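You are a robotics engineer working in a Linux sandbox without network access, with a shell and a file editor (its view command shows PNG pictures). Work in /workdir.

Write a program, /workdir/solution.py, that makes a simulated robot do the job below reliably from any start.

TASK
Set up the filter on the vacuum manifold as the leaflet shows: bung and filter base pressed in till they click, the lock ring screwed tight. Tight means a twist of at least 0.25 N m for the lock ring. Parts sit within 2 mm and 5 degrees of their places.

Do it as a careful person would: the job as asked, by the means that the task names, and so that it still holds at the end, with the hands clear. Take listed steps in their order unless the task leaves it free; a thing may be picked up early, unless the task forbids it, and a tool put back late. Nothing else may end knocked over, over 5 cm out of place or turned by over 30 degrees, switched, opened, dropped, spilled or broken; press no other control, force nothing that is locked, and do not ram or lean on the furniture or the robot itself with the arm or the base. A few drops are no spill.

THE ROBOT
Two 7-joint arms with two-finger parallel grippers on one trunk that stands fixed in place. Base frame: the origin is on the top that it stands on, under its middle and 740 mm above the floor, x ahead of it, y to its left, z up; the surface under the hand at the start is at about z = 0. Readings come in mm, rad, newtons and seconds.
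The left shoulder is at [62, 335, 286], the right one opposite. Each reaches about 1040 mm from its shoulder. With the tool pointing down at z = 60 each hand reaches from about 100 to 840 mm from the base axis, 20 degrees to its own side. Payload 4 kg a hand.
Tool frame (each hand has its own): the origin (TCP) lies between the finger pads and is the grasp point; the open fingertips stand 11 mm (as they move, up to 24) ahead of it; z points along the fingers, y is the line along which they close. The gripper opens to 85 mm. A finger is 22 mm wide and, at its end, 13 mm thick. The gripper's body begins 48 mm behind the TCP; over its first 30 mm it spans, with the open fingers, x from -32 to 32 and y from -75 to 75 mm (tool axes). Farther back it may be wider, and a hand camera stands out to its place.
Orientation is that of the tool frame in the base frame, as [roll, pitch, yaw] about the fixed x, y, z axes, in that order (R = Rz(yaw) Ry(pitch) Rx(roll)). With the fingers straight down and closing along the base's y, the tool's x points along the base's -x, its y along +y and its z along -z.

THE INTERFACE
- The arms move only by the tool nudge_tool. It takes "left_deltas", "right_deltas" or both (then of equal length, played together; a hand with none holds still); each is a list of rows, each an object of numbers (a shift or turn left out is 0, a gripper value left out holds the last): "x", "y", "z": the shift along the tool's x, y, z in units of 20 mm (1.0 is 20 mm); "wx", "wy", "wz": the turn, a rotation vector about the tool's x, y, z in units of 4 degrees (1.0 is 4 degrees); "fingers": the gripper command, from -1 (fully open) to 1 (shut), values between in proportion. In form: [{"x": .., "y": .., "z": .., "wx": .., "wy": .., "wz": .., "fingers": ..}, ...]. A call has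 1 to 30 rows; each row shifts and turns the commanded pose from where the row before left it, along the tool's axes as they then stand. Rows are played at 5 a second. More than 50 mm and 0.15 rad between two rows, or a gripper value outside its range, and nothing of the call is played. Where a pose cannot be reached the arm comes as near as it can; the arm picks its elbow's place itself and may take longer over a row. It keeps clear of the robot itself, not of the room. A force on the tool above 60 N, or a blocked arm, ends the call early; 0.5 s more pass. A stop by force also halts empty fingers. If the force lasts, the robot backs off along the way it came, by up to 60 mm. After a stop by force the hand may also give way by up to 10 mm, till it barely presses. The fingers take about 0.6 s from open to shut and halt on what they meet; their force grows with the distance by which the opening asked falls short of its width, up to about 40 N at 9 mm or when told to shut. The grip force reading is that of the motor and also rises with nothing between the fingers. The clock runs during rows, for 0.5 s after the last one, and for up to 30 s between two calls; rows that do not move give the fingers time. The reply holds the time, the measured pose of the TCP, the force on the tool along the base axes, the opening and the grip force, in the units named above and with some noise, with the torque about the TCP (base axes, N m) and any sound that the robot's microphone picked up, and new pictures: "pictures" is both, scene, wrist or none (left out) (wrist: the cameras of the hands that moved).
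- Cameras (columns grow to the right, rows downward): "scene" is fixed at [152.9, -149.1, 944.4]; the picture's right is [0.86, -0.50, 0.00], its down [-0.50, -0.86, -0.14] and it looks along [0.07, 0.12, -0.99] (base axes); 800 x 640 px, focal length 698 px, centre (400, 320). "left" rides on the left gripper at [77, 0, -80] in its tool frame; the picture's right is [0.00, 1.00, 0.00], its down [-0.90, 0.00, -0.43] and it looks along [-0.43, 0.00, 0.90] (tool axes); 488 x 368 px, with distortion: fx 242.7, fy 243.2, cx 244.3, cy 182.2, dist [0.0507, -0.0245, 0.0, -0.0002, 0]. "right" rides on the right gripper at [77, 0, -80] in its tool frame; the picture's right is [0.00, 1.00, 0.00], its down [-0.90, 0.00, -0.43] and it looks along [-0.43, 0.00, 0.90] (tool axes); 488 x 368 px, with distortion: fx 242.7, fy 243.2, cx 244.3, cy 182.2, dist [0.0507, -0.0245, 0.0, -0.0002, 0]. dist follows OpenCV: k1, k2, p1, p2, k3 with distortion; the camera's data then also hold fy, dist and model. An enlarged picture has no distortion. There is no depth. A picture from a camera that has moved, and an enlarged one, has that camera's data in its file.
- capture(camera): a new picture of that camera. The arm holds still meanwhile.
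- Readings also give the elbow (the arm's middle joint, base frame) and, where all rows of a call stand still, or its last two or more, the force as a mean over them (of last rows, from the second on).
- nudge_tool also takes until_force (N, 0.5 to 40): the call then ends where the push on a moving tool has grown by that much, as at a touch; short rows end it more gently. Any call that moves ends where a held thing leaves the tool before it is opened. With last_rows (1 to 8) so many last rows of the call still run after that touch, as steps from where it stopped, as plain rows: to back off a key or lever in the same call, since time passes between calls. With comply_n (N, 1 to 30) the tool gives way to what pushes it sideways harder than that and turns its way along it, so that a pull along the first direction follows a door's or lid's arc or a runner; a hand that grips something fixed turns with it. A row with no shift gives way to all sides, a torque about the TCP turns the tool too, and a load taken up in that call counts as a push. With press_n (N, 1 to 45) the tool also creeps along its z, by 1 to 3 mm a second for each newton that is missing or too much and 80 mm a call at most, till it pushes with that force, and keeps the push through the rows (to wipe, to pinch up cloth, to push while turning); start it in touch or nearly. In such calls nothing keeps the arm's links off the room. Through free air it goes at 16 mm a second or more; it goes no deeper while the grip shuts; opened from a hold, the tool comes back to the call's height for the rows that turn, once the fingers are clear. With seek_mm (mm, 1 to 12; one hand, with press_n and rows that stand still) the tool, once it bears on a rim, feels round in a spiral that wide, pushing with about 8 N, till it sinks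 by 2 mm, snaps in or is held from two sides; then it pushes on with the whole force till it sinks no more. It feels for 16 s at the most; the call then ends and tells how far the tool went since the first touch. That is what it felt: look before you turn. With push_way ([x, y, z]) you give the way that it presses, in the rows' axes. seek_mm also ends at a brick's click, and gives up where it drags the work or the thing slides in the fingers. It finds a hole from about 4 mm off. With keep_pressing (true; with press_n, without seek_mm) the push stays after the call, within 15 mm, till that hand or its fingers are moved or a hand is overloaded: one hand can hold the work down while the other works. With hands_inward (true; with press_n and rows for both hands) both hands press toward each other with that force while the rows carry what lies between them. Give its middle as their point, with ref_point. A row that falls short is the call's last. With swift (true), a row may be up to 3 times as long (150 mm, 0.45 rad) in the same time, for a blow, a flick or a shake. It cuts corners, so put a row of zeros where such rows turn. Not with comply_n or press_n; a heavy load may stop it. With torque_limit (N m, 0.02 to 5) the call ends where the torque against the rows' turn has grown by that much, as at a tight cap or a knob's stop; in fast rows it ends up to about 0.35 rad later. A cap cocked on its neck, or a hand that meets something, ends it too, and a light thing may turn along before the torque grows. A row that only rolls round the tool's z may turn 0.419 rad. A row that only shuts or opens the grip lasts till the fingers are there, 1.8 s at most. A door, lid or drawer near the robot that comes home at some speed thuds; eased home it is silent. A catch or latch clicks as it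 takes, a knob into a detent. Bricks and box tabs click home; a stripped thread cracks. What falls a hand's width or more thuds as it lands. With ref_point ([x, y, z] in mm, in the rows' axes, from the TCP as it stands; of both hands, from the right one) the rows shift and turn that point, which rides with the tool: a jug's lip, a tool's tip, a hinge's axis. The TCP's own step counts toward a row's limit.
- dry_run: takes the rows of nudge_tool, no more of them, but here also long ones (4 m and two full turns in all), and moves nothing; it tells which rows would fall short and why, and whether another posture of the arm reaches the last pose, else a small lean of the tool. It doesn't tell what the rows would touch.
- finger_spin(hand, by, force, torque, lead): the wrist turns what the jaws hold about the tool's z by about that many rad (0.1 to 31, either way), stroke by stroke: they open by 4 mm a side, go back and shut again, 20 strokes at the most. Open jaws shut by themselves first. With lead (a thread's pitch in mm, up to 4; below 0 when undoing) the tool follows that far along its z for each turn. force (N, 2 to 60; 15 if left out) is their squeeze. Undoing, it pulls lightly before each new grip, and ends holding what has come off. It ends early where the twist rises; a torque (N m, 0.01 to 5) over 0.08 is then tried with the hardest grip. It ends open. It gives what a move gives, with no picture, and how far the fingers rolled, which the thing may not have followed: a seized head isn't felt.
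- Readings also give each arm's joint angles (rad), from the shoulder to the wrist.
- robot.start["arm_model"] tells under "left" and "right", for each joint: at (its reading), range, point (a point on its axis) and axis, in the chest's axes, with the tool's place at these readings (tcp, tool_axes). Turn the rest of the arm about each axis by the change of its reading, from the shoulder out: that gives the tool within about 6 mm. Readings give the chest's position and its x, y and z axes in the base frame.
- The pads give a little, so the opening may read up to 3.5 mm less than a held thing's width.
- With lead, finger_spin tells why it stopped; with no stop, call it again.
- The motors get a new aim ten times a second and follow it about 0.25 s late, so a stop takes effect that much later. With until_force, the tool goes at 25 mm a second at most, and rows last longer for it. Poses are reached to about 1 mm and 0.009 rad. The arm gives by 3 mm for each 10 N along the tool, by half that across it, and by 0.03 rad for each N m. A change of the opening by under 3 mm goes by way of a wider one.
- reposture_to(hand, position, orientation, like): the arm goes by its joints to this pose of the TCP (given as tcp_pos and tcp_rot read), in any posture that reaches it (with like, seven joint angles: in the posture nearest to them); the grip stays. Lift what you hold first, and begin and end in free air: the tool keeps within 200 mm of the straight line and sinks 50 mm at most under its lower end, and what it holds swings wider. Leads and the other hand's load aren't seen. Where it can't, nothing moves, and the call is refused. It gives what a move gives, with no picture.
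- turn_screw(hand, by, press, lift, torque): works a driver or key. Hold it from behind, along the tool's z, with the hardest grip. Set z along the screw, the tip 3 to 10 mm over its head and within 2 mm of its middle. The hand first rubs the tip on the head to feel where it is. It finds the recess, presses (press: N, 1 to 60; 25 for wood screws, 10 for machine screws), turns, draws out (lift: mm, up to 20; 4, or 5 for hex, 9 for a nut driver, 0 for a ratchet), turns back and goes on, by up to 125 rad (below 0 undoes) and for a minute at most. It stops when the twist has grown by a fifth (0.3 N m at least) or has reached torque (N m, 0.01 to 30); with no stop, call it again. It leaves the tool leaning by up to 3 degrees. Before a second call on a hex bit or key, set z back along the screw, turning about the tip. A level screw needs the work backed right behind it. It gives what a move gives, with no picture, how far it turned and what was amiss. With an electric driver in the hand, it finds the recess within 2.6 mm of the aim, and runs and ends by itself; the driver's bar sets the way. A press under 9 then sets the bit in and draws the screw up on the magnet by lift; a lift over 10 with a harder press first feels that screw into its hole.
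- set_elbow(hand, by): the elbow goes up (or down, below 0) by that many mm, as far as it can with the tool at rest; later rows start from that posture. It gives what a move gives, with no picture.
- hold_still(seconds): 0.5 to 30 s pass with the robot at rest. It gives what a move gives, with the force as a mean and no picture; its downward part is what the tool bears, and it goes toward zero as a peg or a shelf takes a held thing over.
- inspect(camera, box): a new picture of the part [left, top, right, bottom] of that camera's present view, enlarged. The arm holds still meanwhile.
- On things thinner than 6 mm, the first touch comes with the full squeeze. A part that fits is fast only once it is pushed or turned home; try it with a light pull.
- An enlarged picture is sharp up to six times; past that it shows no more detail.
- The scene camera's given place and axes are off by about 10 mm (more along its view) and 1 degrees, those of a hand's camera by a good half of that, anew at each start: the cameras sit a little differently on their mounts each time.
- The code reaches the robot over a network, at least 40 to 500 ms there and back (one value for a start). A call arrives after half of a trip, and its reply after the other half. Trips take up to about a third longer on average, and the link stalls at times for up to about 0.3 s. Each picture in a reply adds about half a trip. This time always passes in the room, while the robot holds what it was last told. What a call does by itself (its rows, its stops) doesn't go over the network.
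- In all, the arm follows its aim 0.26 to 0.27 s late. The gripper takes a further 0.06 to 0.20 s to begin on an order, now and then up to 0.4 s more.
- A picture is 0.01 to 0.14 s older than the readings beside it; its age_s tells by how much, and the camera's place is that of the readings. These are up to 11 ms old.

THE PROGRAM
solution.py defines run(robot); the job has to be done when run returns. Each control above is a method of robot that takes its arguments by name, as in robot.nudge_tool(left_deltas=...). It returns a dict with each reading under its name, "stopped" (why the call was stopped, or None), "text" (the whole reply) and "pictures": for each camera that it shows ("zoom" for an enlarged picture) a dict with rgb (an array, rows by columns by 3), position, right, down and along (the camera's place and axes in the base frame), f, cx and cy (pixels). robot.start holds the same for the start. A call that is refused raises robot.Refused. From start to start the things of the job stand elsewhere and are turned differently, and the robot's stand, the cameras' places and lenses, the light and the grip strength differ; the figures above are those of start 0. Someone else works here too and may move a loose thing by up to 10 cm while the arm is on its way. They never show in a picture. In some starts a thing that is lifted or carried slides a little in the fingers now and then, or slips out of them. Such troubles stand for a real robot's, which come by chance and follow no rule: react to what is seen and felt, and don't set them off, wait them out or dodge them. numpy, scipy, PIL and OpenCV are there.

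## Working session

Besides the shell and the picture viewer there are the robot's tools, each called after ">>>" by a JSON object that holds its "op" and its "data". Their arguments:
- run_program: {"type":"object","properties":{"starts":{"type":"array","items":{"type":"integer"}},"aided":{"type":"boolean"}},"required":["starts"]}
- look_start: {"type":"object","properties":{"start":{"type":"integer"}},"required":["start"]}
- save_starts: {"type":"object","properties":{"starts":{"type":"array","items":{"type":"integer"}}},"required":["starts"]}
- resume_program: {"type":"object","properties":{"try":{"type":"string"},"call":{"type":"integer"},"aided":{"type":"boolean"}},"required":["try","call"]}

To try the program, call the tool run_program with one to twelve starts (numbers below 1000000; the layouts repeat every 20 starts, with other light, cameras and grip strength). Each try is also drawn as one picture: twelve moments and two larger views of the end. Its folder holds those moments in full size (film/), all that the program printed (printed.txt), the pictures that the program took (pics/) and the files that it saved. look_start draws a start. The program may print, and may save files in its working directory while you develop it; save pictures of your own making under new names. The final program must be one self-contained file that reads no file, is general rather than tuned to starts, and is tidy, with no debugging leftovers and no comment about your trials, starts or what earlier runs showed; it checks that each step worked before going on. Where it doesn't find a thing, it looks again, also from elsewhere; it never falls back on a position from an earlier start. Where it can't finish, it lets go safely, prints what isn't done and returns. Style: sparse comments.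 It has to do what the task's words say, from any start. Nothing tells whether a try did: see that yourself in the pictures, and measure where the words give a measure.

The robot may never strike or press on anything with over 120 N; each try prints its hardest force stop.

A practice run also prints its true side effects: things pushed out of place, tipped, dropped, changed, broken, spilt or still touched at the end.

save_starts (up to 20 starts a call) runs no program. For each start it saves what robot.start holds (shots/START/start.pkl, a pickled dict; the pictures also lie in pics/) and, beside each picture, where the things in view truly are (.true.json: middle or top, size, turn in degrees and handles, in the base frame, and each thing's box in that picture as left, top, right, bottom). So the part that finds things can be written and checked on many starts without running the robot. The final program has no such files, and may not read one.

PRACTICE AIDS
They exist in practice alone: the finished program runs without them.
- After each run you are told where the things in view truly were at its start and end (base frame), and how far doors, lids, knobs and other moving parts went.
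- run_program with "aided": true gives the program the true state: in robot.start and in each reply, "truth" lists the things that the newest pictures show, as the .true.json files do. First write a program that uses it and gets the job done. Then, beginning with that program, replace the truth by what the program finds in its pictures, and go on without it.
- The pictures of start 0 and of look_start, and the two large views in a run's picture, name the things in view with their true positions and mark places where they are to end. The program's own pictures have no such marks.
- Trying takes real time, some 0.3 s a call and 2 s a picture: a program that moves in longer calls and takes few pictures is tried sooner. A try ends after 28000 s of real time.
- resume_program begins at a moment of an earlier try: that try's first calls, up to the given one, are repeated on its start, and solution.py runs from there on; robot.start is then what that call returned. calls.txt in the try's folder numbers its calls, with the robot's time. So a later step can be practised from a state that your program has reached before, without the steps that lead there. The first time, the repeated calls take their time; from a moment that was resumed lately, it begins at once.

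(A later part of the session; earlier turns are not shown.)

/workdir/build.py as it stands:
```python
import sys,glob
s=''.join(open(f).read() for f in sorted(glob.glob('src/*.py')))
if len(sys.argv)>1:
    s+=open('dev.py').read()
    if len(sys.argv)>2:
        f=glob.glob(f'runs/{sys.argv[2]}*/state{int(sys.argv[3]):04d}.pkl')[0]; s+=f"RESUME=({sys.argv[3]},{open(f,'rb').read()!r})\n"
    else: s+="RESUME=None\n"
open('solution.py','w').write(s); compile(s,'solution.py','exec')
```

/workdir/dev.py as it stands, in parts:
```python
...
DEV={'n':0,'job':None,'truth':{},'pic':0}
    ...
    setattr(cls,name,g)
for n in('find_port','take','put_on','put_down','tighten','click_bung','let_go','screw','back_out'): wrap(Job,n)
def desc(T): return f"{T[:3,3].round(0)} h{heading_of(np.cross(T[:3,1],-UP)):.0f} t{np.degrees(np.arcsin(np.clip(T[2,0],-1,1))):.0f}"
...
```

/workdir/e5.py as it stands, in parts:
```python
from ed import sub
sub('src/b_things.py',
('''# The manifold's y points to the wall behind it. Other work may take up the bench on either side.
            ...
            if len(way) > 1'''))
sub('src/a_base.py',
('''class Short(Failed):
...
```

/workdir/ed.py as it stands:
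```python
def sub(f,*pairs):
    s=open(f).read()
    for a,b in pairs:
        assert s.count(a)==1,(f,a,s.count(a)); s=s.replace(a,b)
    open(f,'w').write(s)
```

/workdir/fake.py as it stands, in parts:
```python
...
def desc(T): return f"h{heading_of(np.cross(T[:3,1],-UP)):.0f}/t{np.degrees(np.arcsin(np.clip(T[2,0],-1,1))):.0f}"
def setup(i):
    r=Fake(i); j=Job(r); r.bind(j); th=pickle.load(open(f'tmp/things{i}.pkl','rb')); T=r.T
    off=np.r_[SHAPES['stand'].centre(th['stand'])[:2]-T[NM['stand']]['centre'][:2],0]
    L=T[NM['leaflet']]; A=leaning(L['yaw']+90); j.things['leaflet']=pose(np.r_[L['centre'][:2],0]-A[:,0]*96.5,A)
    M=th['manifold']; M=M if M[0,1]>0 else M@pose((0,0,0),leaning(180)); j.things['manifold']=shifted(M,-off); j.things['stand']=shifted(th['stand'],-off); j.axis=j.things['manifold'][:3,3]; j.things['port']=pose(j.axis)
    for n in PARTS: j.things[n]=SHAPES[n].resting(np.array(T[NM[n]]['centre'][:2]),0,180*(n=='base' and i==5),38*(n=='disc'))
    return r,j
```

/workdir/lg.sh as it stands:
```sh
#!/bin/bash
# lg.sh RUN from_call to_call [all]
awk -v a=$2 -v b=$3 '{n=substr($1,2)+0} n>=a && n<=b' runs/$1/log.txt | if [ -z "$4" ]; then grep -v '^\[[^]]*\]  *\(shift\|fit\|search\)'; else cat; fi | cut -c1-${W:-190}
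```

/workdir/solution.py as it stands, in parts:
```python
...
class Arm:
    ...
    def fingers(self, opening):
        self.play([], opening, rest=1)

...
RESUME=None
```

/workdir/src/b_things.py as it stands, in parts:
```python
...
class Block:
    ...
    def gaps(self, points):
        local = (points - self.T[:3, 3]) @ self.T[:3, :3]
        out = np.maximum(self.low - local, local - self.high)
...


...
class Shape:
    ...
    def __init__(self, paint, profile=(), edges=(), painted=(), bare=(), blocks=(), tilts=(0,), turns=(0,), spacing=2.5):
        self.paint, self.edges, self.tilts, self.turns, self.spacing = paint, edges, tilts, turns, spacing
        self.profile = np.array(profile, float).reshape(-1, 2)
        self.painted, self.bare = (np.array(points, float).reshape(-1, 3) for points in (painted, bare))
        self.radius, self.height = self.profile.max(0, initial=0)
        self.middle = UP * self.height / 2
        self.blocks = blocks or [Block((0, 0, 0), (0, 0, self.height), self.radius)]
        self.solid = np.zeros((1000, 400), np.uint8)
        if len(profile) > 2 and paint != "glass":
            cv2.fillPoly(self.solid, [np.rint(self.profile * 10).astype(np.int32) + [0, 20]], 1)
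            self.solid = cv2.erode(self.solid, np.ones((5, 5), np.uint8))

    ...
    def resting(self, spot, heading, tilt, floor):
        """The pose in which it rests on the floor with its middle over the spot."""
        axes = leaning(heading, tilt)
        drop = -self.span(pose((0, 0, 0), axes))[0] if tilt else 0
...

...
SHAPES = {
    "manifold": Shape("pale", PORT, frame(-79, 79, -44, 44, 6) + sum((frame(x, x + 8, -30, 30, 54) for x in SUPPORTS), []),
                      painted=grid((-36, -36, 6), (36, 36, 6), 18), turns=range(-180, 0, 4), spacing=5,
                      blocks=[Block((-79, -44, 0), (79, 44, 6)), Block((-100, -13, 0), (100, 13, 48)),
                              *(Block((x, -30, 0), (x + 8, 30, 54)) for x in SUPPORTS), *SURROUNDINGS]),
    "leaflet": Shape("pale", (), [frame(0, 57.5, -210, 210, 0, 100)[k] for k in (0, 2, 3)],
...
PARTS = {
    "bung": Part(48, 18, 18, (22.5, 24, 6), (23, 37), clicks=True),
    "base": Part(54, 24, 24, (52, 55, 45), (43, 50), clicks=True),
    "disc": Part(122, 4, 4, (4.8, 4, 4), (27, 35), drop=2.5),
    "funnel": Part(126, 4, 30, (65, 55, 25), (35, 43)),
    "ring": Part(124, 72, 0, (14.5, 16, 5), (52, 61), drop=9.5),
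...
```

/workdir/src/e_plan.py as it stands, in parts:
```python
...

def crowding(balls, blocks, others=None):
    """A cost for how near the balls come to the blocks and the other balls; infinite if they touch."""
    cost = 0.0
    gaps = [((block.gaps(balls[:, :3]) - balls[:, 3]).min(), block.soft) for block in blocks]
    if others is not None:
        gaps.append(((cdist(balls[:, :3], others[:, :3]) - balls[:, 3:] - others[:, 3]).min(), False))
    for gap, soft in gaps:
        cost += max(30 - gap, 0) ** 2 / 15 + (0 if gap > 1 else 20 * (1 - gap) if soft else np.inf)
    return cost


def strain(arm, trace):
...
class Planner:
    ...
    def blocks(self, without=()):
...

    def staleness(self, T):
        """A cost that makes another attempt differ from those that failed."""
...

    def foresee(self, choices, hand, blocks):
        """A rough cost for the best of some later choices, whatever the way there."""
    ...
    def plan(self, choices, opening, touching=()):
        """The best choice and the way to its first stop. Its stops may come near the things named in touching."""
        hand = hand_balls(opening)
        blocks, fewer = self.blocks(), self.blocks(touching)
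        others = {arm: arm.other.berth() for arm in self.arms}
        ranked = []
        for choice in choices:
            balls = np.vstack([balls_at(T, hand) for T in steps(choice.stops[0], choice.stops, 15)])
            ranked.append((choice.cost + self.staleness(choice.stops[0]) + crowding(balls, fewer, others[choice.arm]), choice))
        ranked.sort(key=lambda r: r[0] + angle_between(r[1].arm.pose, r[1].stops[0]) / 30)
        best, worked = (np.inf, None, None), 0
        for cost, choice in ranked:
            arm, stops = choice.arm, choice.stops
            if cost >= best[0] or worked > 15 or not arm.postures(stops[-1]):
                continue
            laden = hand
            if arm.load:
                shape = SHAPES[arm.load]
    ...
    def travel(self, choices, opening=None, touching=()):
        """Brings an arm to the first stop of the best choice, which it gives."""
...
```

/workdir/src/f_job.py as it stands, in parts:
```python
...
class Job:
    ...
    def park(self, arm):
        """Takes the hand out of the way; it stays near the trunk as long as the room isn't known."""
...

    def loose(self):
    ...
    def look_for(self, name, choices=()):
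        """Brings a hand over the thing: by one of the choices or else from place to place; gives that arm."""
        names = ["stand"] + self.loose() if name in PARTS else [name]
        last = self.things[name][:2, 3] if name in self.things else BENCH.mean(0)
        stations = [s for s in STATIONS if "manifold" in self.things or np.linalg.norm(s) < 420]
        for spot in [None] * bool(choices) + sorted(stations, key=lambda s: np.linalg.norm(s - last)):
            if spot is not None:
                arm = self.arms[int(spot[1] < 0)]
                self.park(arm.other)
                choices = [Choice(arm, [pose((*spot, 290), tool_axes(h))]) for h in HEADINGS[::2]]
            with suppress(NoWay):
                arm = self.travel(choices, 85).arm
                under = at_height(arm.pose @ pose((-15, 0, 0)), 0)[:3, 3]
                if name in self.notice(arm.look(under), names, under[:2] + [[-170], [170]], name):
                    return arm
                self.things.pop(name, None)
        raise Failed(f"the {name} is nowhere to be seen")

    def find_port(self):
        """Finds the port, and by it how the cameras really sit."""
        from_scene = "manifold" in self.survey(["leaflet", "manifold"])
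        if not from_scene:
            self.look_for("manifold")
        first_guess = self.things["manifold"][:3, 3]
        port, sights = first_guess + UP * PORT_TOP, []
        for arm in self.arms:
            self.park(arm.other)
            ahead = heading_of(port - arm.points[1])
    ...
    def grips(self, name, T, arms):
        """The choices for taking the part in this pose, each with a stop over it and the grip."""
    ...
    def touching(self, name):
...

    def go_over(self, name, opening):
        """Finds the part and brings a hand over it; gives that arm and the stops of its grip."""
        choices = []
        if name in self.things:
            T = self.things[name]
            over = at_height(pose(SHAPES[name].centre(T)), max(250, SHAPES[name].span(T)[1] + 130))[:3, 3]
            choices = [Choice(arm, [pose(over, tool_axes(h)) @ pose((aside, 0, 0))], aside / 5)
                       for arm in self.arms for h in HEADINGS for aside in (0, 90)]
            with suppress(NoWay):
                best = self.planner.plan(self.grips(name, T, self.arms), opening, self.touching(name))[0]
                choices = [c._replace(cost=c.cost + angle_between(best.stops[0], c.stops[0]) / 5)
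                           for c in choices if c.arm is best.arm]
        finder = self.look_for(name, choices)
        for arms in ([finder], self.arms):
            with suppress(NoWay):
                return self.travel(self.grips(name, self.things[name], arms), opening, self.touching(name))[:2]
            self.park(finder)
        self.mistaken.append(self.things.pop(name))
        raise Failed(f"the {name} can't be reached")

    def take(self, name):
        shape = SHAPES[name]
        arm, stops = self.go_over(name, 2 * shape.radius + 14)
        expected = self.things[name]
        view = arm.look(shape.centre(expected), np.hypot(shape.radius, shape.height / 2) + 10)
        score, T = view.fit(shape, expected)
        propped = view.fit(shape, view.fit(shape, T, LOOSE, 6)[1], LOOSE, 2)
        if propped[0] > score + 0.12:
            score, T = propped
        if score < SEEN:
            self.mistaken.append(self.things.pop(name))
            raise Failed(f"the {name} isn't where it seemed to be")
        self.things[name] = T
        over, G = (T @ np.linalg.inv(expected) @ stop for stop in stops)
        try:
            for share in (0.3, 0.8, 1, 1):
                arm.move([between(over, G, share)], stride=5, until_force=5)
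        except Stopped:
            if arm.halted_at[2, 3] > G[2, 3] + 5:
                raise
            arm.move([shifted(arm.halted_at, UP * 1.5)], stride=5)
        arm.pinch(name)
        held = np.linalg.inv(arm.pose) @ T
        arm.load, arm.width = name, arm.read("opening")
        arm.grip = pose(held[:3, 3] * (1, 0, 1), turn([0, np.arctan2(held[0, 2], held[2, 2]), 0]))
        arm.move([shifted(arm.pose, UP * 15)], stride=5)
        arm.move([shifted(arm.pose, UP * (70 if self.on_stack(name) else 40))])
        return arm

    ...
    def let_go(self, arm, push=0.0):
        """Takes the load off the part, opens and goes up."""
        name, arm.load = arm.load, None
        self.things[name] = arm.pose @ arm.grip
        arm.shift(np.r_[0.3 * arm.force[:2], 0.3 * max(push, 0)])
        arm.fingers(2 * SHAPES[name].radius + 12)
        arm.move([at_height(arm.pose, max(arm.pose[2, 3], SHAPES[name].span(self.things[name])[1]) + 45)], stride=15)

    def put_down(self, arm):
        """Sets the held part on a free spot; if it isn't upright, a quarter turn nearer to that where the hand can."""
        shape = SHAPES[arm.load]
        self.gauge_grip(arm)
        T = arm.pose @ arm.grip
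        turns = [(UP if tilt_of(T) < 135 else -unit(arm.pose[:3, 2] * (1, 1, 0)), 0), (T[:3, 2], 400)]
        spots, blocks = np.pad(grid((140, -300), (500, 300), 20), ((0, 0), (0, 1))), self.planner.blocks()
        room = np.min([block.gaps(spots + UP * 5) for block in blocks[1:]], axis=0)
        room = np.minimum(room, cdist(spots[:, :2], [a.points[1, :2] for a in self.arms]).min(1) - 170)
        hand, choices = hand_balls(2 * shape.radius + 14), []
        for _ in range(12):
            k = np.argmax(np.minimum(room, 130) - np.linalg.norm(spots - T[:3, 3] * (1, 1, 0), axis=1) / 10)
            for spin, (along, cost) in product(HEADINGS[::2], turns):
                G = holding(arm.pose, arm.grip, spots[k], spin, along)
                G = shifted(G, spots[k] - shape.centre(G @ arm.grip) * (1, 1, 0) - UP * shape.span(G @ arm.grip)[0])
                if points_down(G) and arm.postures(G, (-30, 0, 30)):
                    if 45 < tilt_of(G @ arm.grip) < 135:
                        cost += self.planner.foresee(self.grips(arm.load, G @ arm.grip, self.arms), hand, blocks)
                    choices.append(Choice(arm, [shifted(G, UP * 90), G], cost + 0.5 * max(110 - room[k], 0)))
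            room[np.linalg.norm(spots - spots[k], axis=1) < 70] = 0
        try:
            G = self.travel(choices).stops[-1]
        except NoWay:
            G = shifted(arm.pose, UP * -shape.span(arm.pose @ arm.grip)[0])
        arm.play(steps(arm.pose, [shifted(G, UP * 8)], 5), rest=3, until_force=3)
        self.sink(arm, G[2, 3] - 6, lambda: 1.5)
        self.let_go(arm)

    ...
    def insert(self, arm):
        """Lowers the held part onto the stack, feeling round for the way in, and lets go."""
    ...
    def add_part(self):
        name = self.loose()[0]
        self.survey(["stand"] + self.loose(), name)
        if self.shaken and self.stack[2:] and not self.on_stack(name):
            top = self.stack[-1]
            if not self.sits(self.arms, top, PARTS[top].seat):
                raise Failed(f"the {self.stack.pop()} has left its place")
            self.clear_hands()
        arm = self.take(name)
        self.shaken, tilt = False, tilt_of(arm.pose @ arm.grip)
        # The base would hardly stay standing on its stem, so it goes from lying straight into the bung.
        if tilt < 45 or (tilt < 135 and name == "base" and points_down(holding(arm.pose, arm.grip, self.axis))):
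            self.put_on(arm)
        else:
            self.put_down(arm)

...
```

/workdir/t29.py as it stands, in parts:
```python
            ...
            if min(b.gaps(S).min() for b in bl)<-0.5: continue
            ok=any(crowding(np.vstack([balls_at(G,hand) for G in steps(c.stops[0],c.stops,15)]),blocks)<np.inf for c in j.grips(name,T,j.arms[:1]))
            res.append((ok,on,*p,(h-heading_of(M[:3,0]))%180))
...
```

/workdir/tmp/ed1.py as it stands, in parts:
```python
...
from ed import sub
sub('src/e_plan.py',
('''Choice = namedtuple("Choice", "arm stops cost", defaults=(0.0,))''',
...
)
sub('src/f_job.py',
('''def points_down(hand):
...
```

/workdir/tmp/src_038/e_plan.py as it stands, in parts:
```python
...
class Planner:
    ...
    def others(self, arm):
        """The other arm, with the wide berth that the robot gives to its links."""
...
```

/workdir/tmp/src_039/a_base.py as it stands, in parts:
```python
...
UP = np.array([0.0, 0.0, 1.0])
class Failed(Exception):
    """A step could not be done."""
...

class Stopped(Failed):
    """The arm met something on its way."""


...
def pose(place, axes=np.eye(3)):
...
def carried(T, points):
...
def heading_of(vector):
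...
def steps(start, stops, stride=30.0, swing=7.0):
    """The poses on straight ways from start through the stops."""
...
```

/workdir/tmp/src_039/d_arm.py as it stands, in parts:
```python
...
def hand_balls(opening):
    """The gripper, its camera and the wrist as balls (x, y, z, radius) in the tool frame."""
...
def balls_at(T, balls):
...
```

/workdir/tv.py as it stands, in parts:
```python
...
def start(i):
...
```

```bash
cd /workdir; cat > t30.py <<'EOF'
from fake import *
r,j=setup(15)
for n in list(j.things):
    if n in PARTS or n=='stand': j.things.pop(n)
M=j.things['manifold']
for name,p,tilt,h,fl in eval(sys.argv[1]):
    j.stack.clear()
    for n in PARTS: j.things.pop(n,None)
    for n in PARTS:
        if n==name: break
        j.things[n]=pose(j.axis+UP*PARTS[n].seat); j.stack.append(n)
    shape=SHAPES[name]; hand=hand_balls(2*shape.radius+14); blocks=j.planner.blocks([name])
    T=shape.resting(carried(M,np.r_[p,0])[:2],h+heading_of(M[:3,0]),tilt,fl); out=[]
    for c in j.grips(name,T,j.arms[:1]):
        S=steps(c.stops[0],c.stops,15); B=np.vstack([balls_at(G,hand) for G in S])
        g=np.array([b.gaps(B[:,:3])-B[:,3] for b in blocks]); k=np.unravel_index(g.argmin(),g.shape)
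        out.append((g.min(),desc(np.linalg.inv(M)@c.stops[1]),blocks[k[0]].low,blocks[k[0]].high,hand[k[1]%len(hand)],k[1]//len(hand),len(S)))
    print(name,p,tilt,h)
    for o in sorted(out,key=lambda o:-o[0])[:4]: print('   %.1f'%o[0],*o[1:])
EOF
python3 t30.py "[('disc',(-12,-31),0,0,6),('disc',(25,31),0,0,6),('disc',(34,-40),0,0,6),('bung',(25,-36),0,0,6),('bung',(18,-32),180,0,6),('base',(9,-70),90,10,0),('funnel',(38,-79),92.6,7,0),('ring',(47,-66),90,155,0),('ring',(-10,69),90,169,0)]"
```

```text
disc (-12, -31) 0 0
   0.1 h90/t45 [0 0 0] [ 0.  0. 72.] [ 5.   29.4  15.05  7.  ] 0 3
   -2.0 h75/t45 [-100  -13    0] [100  13  48] [  5.   -29.4   15.05   7.  ] 1 3
   -2.7 h90/t25 [-59 -30   0] [-51  30  54] [  0.   -35.9  -19.95  14.  ] 2 3
   -2.7 h-90/t-25 [-59 -30   0] [-51  30  54] [  0.    35.9  -19.95  14.  ] 2 3
disc (25, 31) 0 0
   -7.9 h-75/t45 [0 0 0] [ 0.  0. 72.] [ 5.   29.4  15.05  7.  ] 0 3
   -10.1 h-105/t45 [ 51 -30   0] [59 30 54] [  5.   -29.4    2.05   7.  ] 2 3
   -10.2 h-120/t45 [ 51 -30   0] [59 30 54] [ -5.   -29.4    2.05   7.  ] 1 3
   -10.4 h-90/t45 [ 51 -30   0] [59 30 54] [  5.   -29.4   15.05   7.  ] 2 3
disc (34, -40) 0 0
   -1.0 h90/t45 [ 51 -30   0] [59 30 54] [ 5.   29.4  15.05  7.  ] 1 3
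   -2.5 h75/t45 [0 0 0] [ 0.  0. 72.] [  5.   -29.4   15.05   7.  ] 0 3
   -2.7 h90/t25 [ 51 -30   0] [59 30 54] [ 5.   29.4  15.05  7.  ] 0 3
   -2.7 h-90/t-25 [ 51 -30   0] [59 30 54] [ -5.   -29.4   15.05   7.  ] 0 3
bung (25, -36) 0 0
   -0.8 h75/t45 [0 0 0] [ 0.  0. 66.] [  5.   -30.45  14.8    7.  ] 1 4
   -1.9 h-105/t0 [0 0 0] [ 0.  0. 66.] [  0.    36.95 -20.2   14.  ] 3 4
   -1.9 h75/t-0 [0 0 0] [ 0.  0. 66.] [  0.   -36.95 -20.2   14.  ] 3 4
   -4.8 h75/t25 [0 0 0] [ 0.  0. 66.] [  5.   -30.45  14.8    7.  ] 1 4
bung (18, -32) 180 0
   -4.4 h90/t-0 [ 51 -30   0] [59 30 54] [ 5.   30.45 14.8   7.  ] 3 4
   -4.4 h-90/t0 [ 51 -30   0] [59 30 54] [ -5.   -30.45  14.8    7.  ] 3 4
   -4.4 h90/t25 [ 51 -30   0] [59 30 54] [ 5.   30.45 14.8   7.  ] 3 4
   -4.4 h-90/t-30 [ 51 -30   0] [59 30 54] [ -5.   -30.45  14.8    7.  ] 3 4
base (9, -70) 90 10
   -1.2 h-170/t25 [-100  -13    0] [100  13  48] [  0.    43.45 -23.02  14.  ] 4 5
   -2.7 h10/t-30 [-100  -13    0] [100  13  48] [  0.   -43.45 -23.02  14.  ] 4 5
   -9.6 h10/t-45 [ 51 -30   0] [59 30 54] [  0.   -43.45 -23.02  14.  ] 5 6
   -9.6 h-170/t45 [ 51 -30   0] [59 30 54] [  0.    43.45 -23.02  14.  ] 5 6
funnel (38, -79) 92.6 7
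   -1.5 h7/t-45 [-100  -13    0] [100  13  48] [  0.   -57.66 -42.    15.  ] 5 6
   -1.5 h-173/t45 [-100  -13    0] [100  13  48] [  0.    57.66 -42.    15.  ] 5 6
   -5.1 h7/t0 [ 51 -30   0] [59 30 54] [  0.   -43.3  -22.96  14.  ] 4 5
   -5.1 h-173/t-0 [ 51 -30   0] [59 30 54] [  0.    43.3  -22.96  14.  ] 4 5
ring (47, -66) 90 155
   -8.1 h155/t25 [ 51 -30   0] [59 30 54] [ 5.   42.2   9.44  7.  ] 4 6
   -10.7 h-25/t0 [ 51 -30   0] [59 30 54] [ -5.   -42.2   -3.56   7.  ] 5 6
   -25.0 h155/t-30 [0 0 0] [ 0.  0. 72.] [  0.  40. -72.  23.] 4 6
   -28.8 h-25/t25 [0 0 0] [ 0.  0. 85.] [   0.    0. -155.   46.] 3 6
ring (-10, 69) 90 169
   0.9 h-11/t25 [-59 -30   0] [-51  30  54] [  0.    48.7  -25.56  14.  ] 5 6
   -2.3 h169/t-30 [-59 -30   0] [-51  30  54] [  0.   -48.7  -25.56  14.  ] 5 6
   -9.2 h169/t-0 [0 0 0] [ 0.  0. 72.] [  0.  -59.2 -42.   15. ] 2 6
   -9.2 h-11/t0 [0 0 0] [ 0.  0. 72.] [  0.   59.2 -42.   15. ] 2 6
```

```bash
cd /workdir; sed -i 's/ok=any(crowding(np.vstack(\[balls_at(G,hand) for G in steps(c.stops\[0\],c.stops,15)\]),blocks)<np.inf for/ok=any(crowding(np.vstack([balls_at(G,hand-(0,0,0,5)) for G in steps(c.stops[0],c.stops,15)]),blocks)<np.inf and crowding(balls_at(c.stops[0],hand),blocks)<np.inf for/' t29.py; grep -c "hand-(0" t29.py; export OMP_NUM_THREADS=1; (python3 t29.py 14 > tmp/o1.txt & python3 t29.py 8 > tmp/o2.txt; wait); grep -v " 0/120" tmp/o1.txt; echo; grep -v " 0/120" tmp/o2.txt
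```

```text
1
bung 180 no grip 1/120, on plate 1/7 (25,-32)
bung 77 no grip 8/120, on plate 2/5 (83,-56 h40) (-1,-37 h35) (-119,18 h63) (112,-39 h26) (124,17 h138) (-20,39 h13) (94,47 h144) (106,-31 h9)
base 90 no grip 3/120, on plate 0/0 (-37,-57 h4) (-83,-57 h165) (-82,56 h51)
disc 0 no grip 6/120, on plate 6/12 (34,-40) (-24,36) (-18,40) (35,-41) (25,31) (-17,-29)
funnel 92.6 no grip 12/120, on plate 0/0 (19,-60 h10) (-13,-61 h170) (82,-47 h29) (57,58 h157) (71,65 h157) (45,68 h20) (-128,7 h94) (26,-62 h173) (-103,34 h45)
ring 90 no grip 21/120, on plate 3/5 (-50,67 h9) (-38,-42 h119) (42,-59 h118) (-10,69 h169) (47,-66 h155) (25,-56 h96) (72,-59 h37) (65,-39 h113) (-129,41 h59)

bung 0 no grip 1/120, on plate 1/6 (-78,30)
bung 180 no grip 1/120, on plate 1/7 (25,-32)
bung 77 no grip 6/120, on plate 1/5 (83,-56 h40) (-119,18 h63) (112,-39 h26) (124,17 h138) (-20,39 h13) (106,-31 h9)
base 90 no grip 2/120, on plate 0/0 (-37,-57 h4) (-82,56 h51)
disc 0 no grip 7/120, on plate 7/12 (-38,41) (77,35) (34,-40) (-24,36) (35,-41) (25,31) (-17,-29)
funnel 92.6 no grip 10/120, on plate 0/0 (19,-60 h10) (-13,-61 h170) (82,-47 h29) (57,58 h157) (71,65 h157) (45,68 h20) (-128,7 h94) (26,-62 h173) (-103,34 h45)
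ring 90 no grip 17/120, on plate 2/5 (-50,67 h9) (-38,-42 h119) (42,-59 h118) (-10,69 h169) (47,-66 h155) (25,-56 h96) (72,-59 h37) (-129,41 h59) (-73,-41 h51)
```

```bash
cd /workdir; cat > tmp/ed2.py <<'EOF'
import sys; sys.path.insert(0,'.')
from ed import sub
sub('src/a_base.py',
('''class Stopped(Failed):''','''class NoGrip(Failed):
    """A part lies where the fingers have no room."""


class Stopped(Failed):'''))
sub('src/e_plan.py',
('''def crowding(balls, blocks, others=None):
    """A cost for how near the balls come to the blocks and the other balls; infinite if they touch."""''',
'''def crowding(balls, blocks, others=None, leeway=0):
    """A cost for how near the balls come to the blocks and the other balls; infinite if they overlap beyond leeway."""'''),
('''        cost += max(30 - gap, 0) ** 2 / 15 + (0 if gap > 1 else 20 * (1 - gap) if soft else np.inf)
''','''        cost += max(30 - gap, 0) ** 2 / 15
        if gap < 1:
            cost += 20 * (1 - gap) if soft else 400 + 50 * (1 - gap) if gap > 1 - leeway else np.inf
'''),
('''            ranked.append((choice.cost + self.staleness(choice.stops[0]) + crowding(balls, fewer, others[choice.arm]), choice))
''','''            cost = choice.cost + self.staleness(choice.stops[0]) + crowding(balls, fewer, others[choice.arm], leeway=5)
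            ranked.append((cost, choice))
'''))
sub('src/f_job.py',
('''            with suppress(NoWay):
                return self.travel(self.grips(name, self.things[name], arms), opening, self.touching(name))[:2]
            self.park(finder)
        self.mistaken.append(self.things.pop(name))
        raise Failed(f"the {name} can't be reached")
''','''            with suppress(NoWay):
                return self.travel(self.grips(name, self.things[name], arms), opening, self.touching(name))[:2]
            self.park(finder)
        raise NoGrip(f"the fingers have no room at the {name}")

    def make_room(self, name):
        """Takes away a loose part that stands in the way of gripping this one."""
        T = self.things[name]
        grips, hand = self.grips(name, T, self.arms), hand_balls(SHAPES[name].gape)
        for other in self.loose()[1:]:
            near = other in self.things and np.linalg.norm((self.things[other] - T)[:3, 3]) < 200
            if near and self.planner.foresee(grips, hand, self.planner.blocks([name, other])) < np.inf:
                with suppress(NoGrip):
                    return self.put_down(self.take(other))
        self.mistaken.append(self.things.pop(name))
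        raise Failed(f"the {name} can't be reached")
'''),
('''    def go_over(self, name, opening):''','''    def go_over(self, name):'''),
('''        choices = []
        if name in self.things:
''','''        choices, opening = [], SHAPES[name].gape
        if name in self.things:
'''),
('self.go_over(name, 2 * shape.radius + 14)','self.go_over(name)'),
('hand_balls(2 * shape.radius + 14), []','hand_balls(shape.gape), []'),
('arm.fingers(2 * SHAPES[name].radius + 12)','arm.fingers(SHAPES[name].gape - 2)'),
('''        arm = self.take(name)
        self.shaken, tilt''','''        try:
            arm = self.take(name)
        except NoGrip:
            return self.make_room(name)
        self.shaken, tilt'''))
sub('src/b_things.py',('''        self.middle = UP * self.height / 2
''','''        self.middle, self.gape = UP * self.height / 2, 2 * self.radius + 14
'''))
sub('dev.py',("'screw','back_out')","'screw','back_out','make_room')"))
EOF
python3 tmp/ed2.py && python3 build.py dev 039_start54 69 && tail -c 300 solution.py | head -c 100; sed -n 66,72p runs/039_start54/calls.txt
```

```text
ff\xef?@&W\xa2\x90\x1ak?C\x04\x17\xdc\xdb=\xfd\xbfF\x02c\xfcQ\xff\x81\xbf\xe0\xf7\x93\xe1\xf7\x13k\x66 198.1 s nudge_tool
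67 198.2 s inspect
68 205.0 s nudge_tool
69 205.1 s inspect
70 213.6 s nudge_tool
71 214.8 s nudge_tool
72 214.9 s inspect
```

>>> {"op": "resume_program", "data": {"try": "039_start54", "call": 69}}

```text
start 54: the program crashed; ended at 203 s after 0 calls; force stops 0; side effects: none; picture: runs/042_start54/film.png
truly, at the start (base frame, mm): sintered filter disc middle [402.0, -129.0, 42.0], turned -77.0 degrees; filter funnel middle [177.0, 64.0, 43.0], turned -71.0 degrees; rubber bung middle [231.0, -42.0, 15.0], turned 66.0 degrees; filter base middle [251.0, 36.0, 36.0], turned 81.0 degrees; lock ring middle [416.0, 189.0, 11.0], turned -88.0 degrees; filter parts stand middle [436.0, -121.0, 19.0], turned -77.0 degrees; filter leaflet middle [624.0, 70.0, 133.0], turned -90.0 degrees; clear case cover middle [422.0, 465.0, 52.0], turned -90.0 degrees; test vial middle [295.0, 420.0, 31.0], turned -90.0 degrees; test vial middle [295.0, 490.0, 31.0], turned -90.0 degrees; black vial cap middle [235.0, 420.0, 7.0], turned -90.0 degrees
truly, at the end (base frame, mm): sintered filter disc middle [402.0, -129.0, 42.0], turned -77.0 degrees; filter funnel middle [177.0, 64.0, 43.0], turned -71.0 degrees; rubber bung middle [350.0, 70.0, 64.0], turned 71.0 degrees; filter base middle [219.0, 110.0, 24.0], turned 24.0 degrees; lock ring middle [416.0, 189.0, 11.0], turned -88.0 degrees; filter parts stand middle [436.0, -121.0, 19.0], turned -77.0 degrees; filter leaflet middle [624.0, 70.0, 133.0], turned -90.0 degrees; clear case cover middle [422.0, 465.0, 52.0], turned -90.0 degrees; test vial middle [295.0, 420.0, 31.0], turned -90.0 degrees; black vial cap middle [235.0, 420.0, 7.0], turned -90.0 degrees; test vial middle [295.0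, 560.0, 31.0], turned -90.0 degrees; test vial middle [295.0, 490.0, 31.0], turned -90.0 degrees; black vial cap middle [235.0, 560.0, 7.0], turned -90.0 degrees; black vial cap middle [235.0, 490.0, 7.0], turned -90.0 degrees; kit leaflet middle [634.0, 740.0, 133.0], turned -90.0 degrees; test kit case middle [350.0, 740.0, 16.0], turned -90.0 degrees
Traceback (most recent call last):
  File "solution.py", line 1334, in run
    j=Job(robot); DEV['job']=j
  File "solution.py", line 747, in __init__
    self.arms = left, right = Arm(self.link, "left"), Arm(self.link, "right")
                              ~~~^^^^^^^^^^^^^^^^^^^
  File "solution.py", line 423, in __init__
    self.lens = start["pictures"][side]
                ~~~~~~~~~~~~~~~~~^^^^^^
KeyError: 'left'
```

>>> {"op": "resume_program", "data": {"try": "039_start54", "call": 68}}

```text
start 54: the program crashed; ended at 203 s after 0 calls; force stops 0; side effects: none; picture: runs/043_start54/film.png
truly, at the start (base frame, mm): sintered filter disc middle [402.0, -129.0, 42.0], turned -77.0 degrees; filter funnel middle [177.0, 64.0, 43.0], turned -71.0 degrees; rubber bung middle [231.0, -42.0, 15.0], turned 66.0 degrees; filter base middle [251.0, 36.0, 36.0], turned 81.0 degrees; lock ring middle [416.0, 189.0, 11.0], turned -88.0 degrees; filter parts stand middle [436.0, -121.0, 19.0], turned -77.0 degrees; filter leaflet middle [624.0, 70.0, 133.0], turned -90.0 degrees; clear case cover middle [422.0, 465.0, 52.0], turned -90.0 degrees; test vial middle [295.0, 420.0, 31.0], turned -90.0 degrees; test vial middle [295.0, 490.0, 31.0], turned -90.0 degrees; black vial cap middle [235.0, 420.0, 7.0], turned -90.0 degrees
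truly, at the end (base frame, mm): sintered filter disc middle [402.0, -129.0, 42.0], turned -77.0 degrees; filter funnel middle [177.0, 64.0, 43.0], turned -71.0 degrees; rubber bung middle [350.0, 70.0, 64.0], turned 71.0 degrees; filter base middle [218.0, 110.0, 24.0], turned 25.0 degrees; lock ring middle [416.0, 189.0, 11.0], turned -88.0 degrees; filter parts stand middle [436.0, -121.0, 19.0], turned -77.0 degrees; filter leaflet middle [624.0, 70.0, 133.0], turned -90.0 degrees; clear case cover middle [422.0, 465.0, 52.0], turned -90.0 degrees; test vial middle [295.0, 420.0, 31.0], turned -90.0 degrees; black vial cap middle [235.0, 420.0, 7.0], turned -90.0 degrees; test vial middle [295.0, 560.0, 31.0], turned -90.0 degrees; test vial middle [295.0, 490.0, 31.0], turned -90.0 degrees; black vial cap middle [235.0, 560.0, 7.0], turned -90.0 degrees; black vial cap middle [235.0, 490.0, 7.0], turned -90.0 degrees; kit leaflet middle [634.0, 740.0, 133.0], turned -90.0 degrees; test kit case middle [350.0, 740.0, 16.0], turned -90.0 degrees
Traceback (most recent call last):
  File "solution.py", line 1334, in run
    j=Job(robot); DEV['job']=j
  File "solution.py", line 747, in __init__
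    self.arms = left, right = Arm(self.link, "left"), Arm(self.link, "right")
                              ~~~^^^^^^^^^^^^^^^^^^^
  File "solution.py", line 423, in __init__
    self.lens = start["pictures"][side]
                ~~~~~~~~~~~~~~~~~^^^^^^
KeyError: 'left'
```

```bash
cd /workdir; python3 - <<'EOF'
from ed import sub
sub('dev.py',("    j=Job(robot); DEV['job']=j\n","    if RESUME: robot.start['pictures']={c:robot.capture(camera=c)['pictures'][c] for c in ('scene','left','right')}\n    j=Job(robot); DEV['job']=j\n"))
EOF
python3 build.py dev 039_start54 69
```

```text
(no output)
```

>>> {"op": "resume_program", "data": {"try": "039_start54", "call": 68}}

```text
start 54: the program ran to its end; ended at 1434 s after 452 calls; force stops 0; side effects: none; picture: runs/044_start54/film.png
truly, at the start (base frame, mm): sintered filter disc middle [402.0, -129.0, 42.0], turned -77.0 degrees; filter funnel middle [177.0, 64.0, 43.0], turned -71.0 degrees; rubber bung middle [231.0, -42.0, 15.0], turned 66.0 degrees; filter base middle [251.0, 36.0, 36.0], turned 81.0 degrees; lock ring middle [416.0, 189.0, 11.0], turned -88.0 degrees; filter parts stand middle [436.0, -121.0, 19.0], turned -77.0 degrees; filter leaflet middle [624.0, 70.0, 133.0], turned -90.0 degrees; clear case cover middle [422.0, 465.0, 52.0], turned -90.0 degrees; test vial middle [295.0, 420.0, 31.0], turned -90.0 degrees; test vial middle [295.0, 490.0, 31.0], turned -90.0 degrees; black vial cap middle [235.0, 420.0, 7.0], turned -90.0 degrees
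truly, at the end (base frame, mm): sintered filter disc middle [350.0, 71.0, 126.0], turned -50.0 degrees; filter funnel middle [350.0, 70.0, 169.0], turned -41.0 degrees; rubber bung middle [350.0, 70.0, 63.0], turned 69.0 degrees; filter base middle [350.0, 70.0, 90.0], turned 147.0 degrees; lock ring middle [350.0, 70.0, 126.0], turned -129.0 degrees; clear case cover middle [422.0, 465.0, 52.0], turned -90.0 degrees; test vial middle [295.0, 560.0, 31.0], turned -90.0 degrees; test vial middle [295.0, 490.0, 31.0], turned -90.0 degrees; test vial middle [295.0, 420.0, 31.0], turned -90.0 degrees; black vial cap middle [235.0, 560.0, 7.0], turned -90.0 degrees; black vial cap middle [235.0, 490.0, 7.0], turned -90.0 degrees; kit leaflet middle [634.0, 740.0, 133.0], turned -90.0 degrees; test kit case middle [350.0, 740.0, 16.0], turned -90.0 degrees
Trouble: the base isn't where it seemed to be.
Trouble: the base isn't where it seemed to be.
Trouble: the base isn't where it seemed to be.
Trouble: the base isn't where it seemed to be.
Trouble: the base slipped out of the fingers.
The filter is set up.
sounds ['snap', 'snap', 'snap', 'pop'] calls 518 pics 50 cpu 402 time 1434.3
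```

```bash
cd /workdir; W=175 ./lg.sh 044_start54 69 215 all | grep -v "shift\|stand\|disc\|ring" | head -150
```

```text
[70 203s cpu1]    fit leaflet 0.42 [529.4   74.68   0.  ] moved [-0.31  0.48  0.  ] tilt 0.0 
[70 203s cpu3]    search leaflet 0.50 [ 463.8  -251.73    0.  ] tilt 0 1.4s 
[70 203s cpu3]    fit manifold 0.28 [347.38  70.76  33.  ] moved [-2.64  1.04  0.  ] tilt 0.0 
[70 203s cpu7]    search manifold 0.21 [348.63 108.23  33.  ] tilt 0 4.5s 
[70 203s cpu7]   noticed ['leaflet']
[70 203s cpu7] === step; stack ['bung'] ['snap']
[70 203s cpu8]   plan right [ 400. -540.  410.] h0 t0 way [410] from q [ 0.53  0.64 -0.82  1.86  0.59  0.9  -1.39] 0.4s
[72 216s cpu9]    search base 0.43 [180.15  60.36  36.  ] tilt 180 1.0s 
[72 216s cpu10]    search base 0.25 [321.4  13.5  42. ] tilt 180 0.5s 
[72 216s cpu10]    search base 0.41 [ 382.59 -117.16   66.  ] tilt 0 0.5s 
[72 216s cpu17]    search base 0.57 [219.28 106.55  23.45] tilt 90 7.1s 
[72 216s cpu18]    search base 0.27 [383.17 112.65  29.45] tilt 90 1.1s 
[72 216s cpu20]    search base 0.30 [ 408.98 -124.57   53.45] tilt 90 1.1s 
[72 216s cpu20]    fit funnel 0.63 [179.17  59.9   42.5 ] moved [ 2.24 -3.8  -0.  ] tilt 0.0 
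[72 216s cpu20] take base
[72 216s cpu20] FAILED in plan there is no free way for the hand
[72 216s cpu22]   plan left [219. 107. 250.] h-15 t0 way [414, 340, 250] from q [-0.84  0.23 -0.38  1.27  0.08  1.66  0.48] 1.8s
[74 235s cpu22]    fit base 0.51 [218.74 109.14  23.45] moved [-0.54  2.59  0.  ] tilt 90.0 
[74 235s cpu23]    search base 0.31 [154.45  58.91  36.  ] tilt 180 0.6s 
[74 235s cpu26]    search base 0.51 [218.75 109.13  23.45] tilt 90 2.4s 
[74 235s cpu26]    search base 0.20 [320.67  82.95  29.45] tilt 90 0.7s 
[74 235s cpu26]    fit funnel 0.59 [177.22  63.58  42.5 ] moved [-1.95  3.68  0.  ] tilt 0.0 
[74 235s cpu27]    search funnel 0.59 [177.21  63.57  42.5 ] tilt 0 0.4s 
[74 235s cpu27]   noticed ['base', 'funnel']
[74 235s cpu27] FAILED in plan there is no free way for the hand
[74 235s cpu28]   plan left [400. 540. 410.] h0 t0 way [410] from q [-0.85 -0.32 -1.43  2.04 -0.34  1.18 -0.18] 0.4s
[75 246s cpu28] FAILED in plan there is no free way for the hand
[75 246s cpu28] FAILED in take the fingers have no room at the base
[75 246s cpu28] make_room base
[75 246s cpu28] take funnel
[75 246s cpu30]   plan right [177.  64. 133.] h0 t0 way [407, 'J', 133] from q [-1.15  0.31 -0.86  1.27  0.23  1.66  0.34] 2.3s
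[75 246s cpu31]   plan right [177.  64. 250.] h0 t0 way [407, 'J', 250] from q [-1.15  0.31 -0.86  1.27  0.23  1.66  0.34] 1.0s
[79 258s cpu32]    fit base 0.50 [218.51 109.    23.45] moved [-0.23 -0.14  0.  ] tilt 90.0 
[79 258s cpu32]    search base 0.40 [161.55  62.99  36.  ] tilt 180 0.7s 
[79 258s cpu32]    fit funnel 0.65 [177.31  63.46  42.5 ] moved [ 0.09 -0.12  0.  ] tilt 0.0 
[79 258s cpu33]    search funnel 0.65 [177.33  63.47  42.5 ] tilt 0 0.6s 
[79 258s cpu33]   noticed ['base', 'funnel']
[79 258s cpu34]   plan right [177.  63. 133.] h15 t0 way [133] from q [ 0.81  0.37 -0.65  1.68  0.24  1.17 -1.51] 1.2s
[81 262s cpu34]    fit funnel 0.66 [177.    63.74  42.5 ] moved [-0.33  0.27  0.  ] tilt 0.0 
[81 262s cpu34]    fit funnel 0.67 [177.01  63.71  42.62] moved [ 0.01 -0.03  0.12] tilt 0.2 
[81 262s cpu34]    fit funnel 0.68 [177.01  63.71  42.63] moved [ 0.01 -0.    0.01] tilt 0.2 
[86 271s cpu34]   fingers right 0 -> 39.2 37.5 at [176.6  63.1  84.7] F [ 0.   -0.19  0.12] 0.0s
[88 274s cpu34] put_down right
[89 274s cpu35]    fit funnel 0.65 [176.85  65.31  98.7 ] moved [-0.03 -0.02 -0.2 ] tilt 0.3 
[89 274s cpu35]    fit funnel 0.65 [176.82  65.3   98.65] moved [-0.06 -0.03  1.75] tilt 0.3 
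[89 274s cpu35]    fit funnel 0.40 [176.59  65.23  96.16] moved [-0.29 -0.1   1.26] tilt 0.6 
[89 274s cpu35]    fit funnel 0.35 [176.86  65.27  94.06] moved [-0.03 -0.05  1.17] tilt 0.3 
[89 274s cpu35]    fit funnel 0.33 [176.73  65.24  93.13] moved [-0.16 -0.08  2.24] tilt 0.3 
[89 274s cpu35]    fit funnel 0.27 [176.83  65.29  90.21] moved [-0.06 -0.04  1.31] tilt 0.3 
[89 274s cpu35]    fit funnel 0.24 [176.86  65.32  86.86] moved [-0.03 -0.01 -0.04] tilt 0.4 
[89 274s cpu35]   gauge funnel foot [ 0.21 -0.   84.7 ] -> [ 0.07  0.01 84.9 ] turned 0.1
[89 274s cpu41]   plan right [ 459. -280.  175.] h15 t0 way [175] from q [ 0.86  0.52 -0.6   1.86  0.38  0.86 -1.39] 2.6s
[92 293s cpu41]    ! ["stopped in row 11 (right hand): the force on the tool changed by as much as was asked; the commanded pose now lies on the row's line, as far along as "]
[94 295s cpu41]    ! ["stopped in row 2 (right hand): the force on the tool changed by as much as was asked; the commanded pose now lies on the row's line, as far along as t"]
[96 298s cpu41]   sink push 3.7 at [ 459.7 -278.4   84.9] over 6.3 F [-0.32 -0.1   2.67] foot-axis [ 110.36 -348.1     0.  ] 0.0s
[96 298s cpu41] let_go right
[98 300s cpu41]   fingers right 59 -> 59.1 0.0 at [ 459.1 -278.2   83.8] F [0.4  0.01 0.66] 0.0s
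[99 302s cpu41] === step; stack ['bung'] ['snap']
[99 302s cpu42]   plan right [ 400. -540.  410.] h0 t0 way [410, 410, 410] from q [-0.27  0.52 -0.55  1.91  0.36  0.81 -0.23] 0.5s
[101 308s cpu43]    fit base 0.58 [219.23 106.51  23.45] moved [ 0.72 -2.49  0.  ] tilt 90.0 
[101 308s cpu44]    search base 0.28 [ 472.21 -281.88   36.  ] tilt 0 1.1s 
[101 308s cpu44]    search base 0.26 [320.53  13.75  42.  ] tilt 180 0.5s 
[101 308s cpu45]    search base 0.39 [ 382.71 -116.93   66.  ] tilt 0 0.5s 
[101 308s cpu52]    search base 0.58 [219.23 106.51  23.45] tilt 90 7.7s 
[101 308s cpu54]    search base 0.28 [382.7  110.93  29.45] tilt 90 1.1s 
[101 308s cpu55]    search base 0.29 [ 408.78 -124.24   53.45] tilt 90 1.1s 
[101 308s cpu55]    fit funnel 0.70 [ 466.07 -273.59   42.5 ] moved [ 5.72  4.72 -0.  ] tilt 0.1 
[101 308s cpu55] take base
[101 308s cpu56]   plan left [230.  82.  95.] h-65 t-30 way [95] from q [-0.89  0.24 -0.46  1.29  0.1   1.64  0.45] 0.6s
[101 308s cpu57]   plan left [219. 107. 250.] h-60 t0 way [408, 340, 250] from q [-0.89  0.24 -0.46  1.29  0.1   1.64  0.45] 1.0s
[103 328s cpu57]    fit base 0.50 [218.31 109.19  23.45] moved [-0.91  2.69  0.  ] tilt 90.0 
[103 328s cpu57]    search base 0.28 [224.35  97.84  36.  ] tilt 180 0.6s 
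[103 328s cpu60]    search base 0.51 [218.43 109.28  23.45] tilt 90 2.1s 
[103 328s cpu61]    search base 0.21 [320.81  97.92  29.45] tilt 90 1.0s 
[103 328s cpu61]   noticed ['base']
[103 328s cpu62]   plan left [229.  85.  95.] h-66 t-30 way [270, 'J', 95] from q [-0.84 -0.28 -1.46  2.04 -0.31  1.15  0.56] 0.9s
[107 341s cpu62]    fit base 0.38 [218.63 109.39  23.45] moved [0.19 0.11 0.  ] tilt 90.0 
[107 341s cpu62]    fit base 0.39 [218.81 108.96  23.98] moved [ 0.18 -0.43  0.53] tilt 90.1 
[107 341s cpu62]    fit base 0.39 [218.8  108.97  23.97] moved [-0.01  0.01 -0.  ] tilt 90.1 
[107 341s cpu62] FAILED in take the base isn't where it seemed to be
[107 341s cpu62] === step; stack ['bung'] ['snap']
[107 341s cpu63]   plan left [400. 540. 410.] h0 t0 way [410] from q [ 0.73  0.73 -0.45  1.82  0.32  1.21 -0.2 ] 0.5s
[109 347s cpu65]    search base 0.29 [ 472.31 -281.74   36.  ] tilt 0 1.1s 
[109 347s cpu65]    search base 0.25 [321.63  13.52  42.  ] tilt 180 0.5s 
[109 347s cpu66]    search base 0.39 [ 382.78 -116.8    66.  ] tilt 0 0.7s 
[109 347s cpu67]    search base 0.22 [333.31  67.49  90.  ] tilt 0 0.5s 
[109 347s cpu76]    search base 0.57 [219.22 106.52  23.45] tilt 90 8.7s 
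[109 347s cpu77]    search base 0.28 [391.    30.33  29.45] tilt 90 1.3s 
[109 347s cpu78]    search base 0.30 [ 408.85 -124.31   53.45] tilt 90 1.3s 
[109 347s cpu79]    search base 0.25 [347.31  48.17  77.45] tilt 90 0.7s 
[109 347s cpu80]    search base 0.27 [338.72  86.93 101.45] tilt 90 0.7s 
[109 347s cpu80]    fit funnel 0.71 [ 466.06 -273.55   42.5 ] moved [-0.    0.05 -0.  ] tilt 0.1 
[109 347s cpu83]    search base 0.27 [ 473.65 -279.33   36.  ] tilt 0 2.6s 
[109 347s cpu83]    search base 0.26 [321.53  13.54  42.  ] tilt 180 0.5s 
[109 347s cpu84]    search base 0.39 [ 382.78 -116.8    66.  ] tilt 0 0.5s 
[109 347s cpu84]    search base 0.20 [334.26  67.11  90.  ] tilt 0 0.5s 
[109 347s cpu85]    search base 0.20 [324.77  67.07 114.  ] tilt 0 0.5s 
[109 347s cpu117]    search base 0.57 [219.23 106.52  23.45] tilt 90 32.2s 
[109 347s cpu118]    search base 0.28 [382.49 110.37  29.45] tilt 90 1.3s 
[109 347s cpu120]    search base 0.29 [ 389.87 -119.23   53.45] tilt 90 1.4s 
[109 347s cpu120]    search base 0.24 [347.05  48.05  77.45] tilt 90 0.8s 
[109 347s cpu121]    search base 0.26 [338.49  48.8  101.45] tilt 90 0.7s 
[109 347s cpu121]   noticed []
[109 347s cpu121] take base
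[109 347s cpu122]   plan left [340.  10. 290.] h-90 t0 way [290] from q [-0.42  0.21  0.16  1.28 -0.03  1.65  0.58] 1.1s
[111 382s cpu125]    search base 0.27 [224.05  97.13  36.  ] tilt 180 1.0s 
[111 382s cpu125]    search base 0.24 [321.78  38.64  42.  ] tilt 180 0.5s 
[111 382s cpu129]    search base 0.43 [232.48  75.9   23.45] tilt 90 2.6s 
[111 382s cpu131]    search base 0.31 [380.33  26.19  29.45] tilt 90 1.2s 
[111 382s cpu132]    search base 0.20 [ 465.77 -115.98   53.45] tilt 90 1.5s 
[111 382s cpu136]   plan left [225.  93.  95.] h-67 t0 way [95] from q [ 0.47  0.34 -0.54  1.55  0.17  1.29  0.55] 1.3s
[113 398s cpu136]    fit base 0.45 [233.15  76.56  23.45] moved [0.68 0.65 0.  ] tilt 90.0 
[113 398s cpu136]    fit base 0.45 [233.26  76.27  24.16] moved [ 0.11 -0.28  0.71] tilt 89.8 
[113 398s cpu136]    fit base 0.45 [233.25  76.29  24.14] moved [-0.01  0.01 -0.02] tilt 89.8 
[118 408s cpu136]   fingers left 0 -> 46.7 37.4 at [225.4  93.7  38.3] F [-0.21  0.08  0.26] 0.0s
[120 410s cpu136] put_down left
[121 410s cpu137]    fit base 0.24 [231.38  76.59  77.47] moved [-0.09  0.22  0.42] tilt 90.0 
[121 410s cpu137]    fit base 0.23 [231.37  76.62  77.43] moved [-0.1   0.24  2.38] tilt 90.0 
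[121 410s cpu137]    fit base 0.21 [231.41  76.57  76.32] moved [0.03 0.01 0.39] tilt 86.7 
[121 410s cpu137]    fit base 0.21 [231.41  76.6   76.27] moved [0.02 0.04 2.34] tilt 86.7 
[121 410s cpu137]    fit base 0.21 [231.24  76.95  79.34] moved [-0.3   0.7   1.16] tilt 93.9 
[121 410s cpu139]   gauge base foot [54.79  0.   14.96] -> [54.79 -0.   14.96] turned 0.0
[121 410s cpu161]   plan left [192. -63. 128.] h-66 t0 way [128] from q [ 0.65  0.38 -0.38  2.31  0.28  0.49 -0.1 ] 1.1s
[124 445s cpu161]    ! ["stopped in row 10 (left hand): the force on the tool changed by as much as was asked; the commanded pose now lies on the row's line, as far along as t
[126 447s cpu161]    ! ["stopped in row 2 (left hand): the force on the tool changed by as much as was asked; the commanded pose now lies on the row's line, as far along as th
[129 451s cpu161]    ! ["stopped in row 2 (left hand): the force on the tool changed by as much as was asked; the commanded pose now lies on the row's line, as far along as th
[131 454s cpu161]   sink push 3.5 at [193.8 -62.   38.2] over 5.9 F [-0.13  0.59  2.58] foot-axis [-134.06 -181.86   23.35] 0.0s
[131 454s cpu161] let_go left
[133 456s cpu161]   fingers left 59 -> 59.6 0.0 at [193.7 -62.   35.9] F [-0.14  0.12  0.95] 0.0s
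[134 458s cpu161] === step; stack ['bung'] ['snap']
[134 458s cpu162]   plan left [400. 540. 410.] h0 t0 way [410] from q [ 0.99  0.57 -0.35  1.92  0.29  0.7  -0.36] 0.7s
[136 465s cpu163]    fit base 0.34 [203.38 -82.81  23.35] moved [ 2.02 -3.58  0.  ] tilt 90.0 
[136 465s cpu164]    search base 0.30 [ 472.61 -281.38   36.  ] tilt 0 1.7s 
[136 465s cpu165]    search base 0.24 [321.28  13.54  42.  ] tilt 180 0.8s 
[136 465s cpu166]    search base 0.40 [ 382.77 -116.82   66.  ] tilt 0 0.8s 
[136 465s cpu178]    search base 0.63 [188.01 -49.98  23.45] tilt 90 12.1s 
[136 465s cpu180]    search base 0.28 [391.12  30.04  29.45] tilt 90 1.8s 
[136 465s cpu182]    search base 0.29 [ 408.82 -124.21   53.45] tilt 90 1.7s 
[136 465s cpu182]    fit funnel 0.70 [ 466.01 -273.55   42.5 ] moved [-0.05 -0.   -0.  ] tilt 0.1 
[136 465s cpu182] take base
[136 465s cpu183]   plan left [199. -74.  95.] h-65 t-30 way [95] from q [-0.23  0.21  0.42  1.3  -0.08  1.65  0.64] 1.1s
[136 465s cpu185]   plan left [188. -50. 250.] h-60 t0 way [250] from q [-0.23  0.21  0.42  1.3  -0.08  1.65  0.64] 1.6s
[138 494s cpu185]    fit base 0.48 [184.62 -46.89  23.45] moved [-3.4   3.09  0.  ] tilt 90.0 
[138 494s cpu186]    search base 0.24 [190.51 -58.12  36.  ] tilt 180 0.8s 
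[138 494s cpu189]    search base 0.49 [184.57 -46.87  23.45] tilt 90 2.4s 
[138 494s cpu190]    search base 0.21 [321.28  14.09  29.45] tilt 90 1.0s 
[138 494s cpu190]   noticed ['base']
[138 494s cpu191]   plan left [195. -71.  95.] h-67 t-30 way [95] from q [ 0.81  0.34 -0.58  1.7   0.2   1.16 -0.39] 0.6s
[140 502s cpu191]    fit base 0.37 [184.25 -47.21  23.45] moved [-0.33 -0.34  0.  ] tilt 90.0 
[140 502s cpu191]    fit base 0.36 [184.33 -47.41  23.74] moved [ 0.09 -0.21  0.29] tilt 90.1 
```

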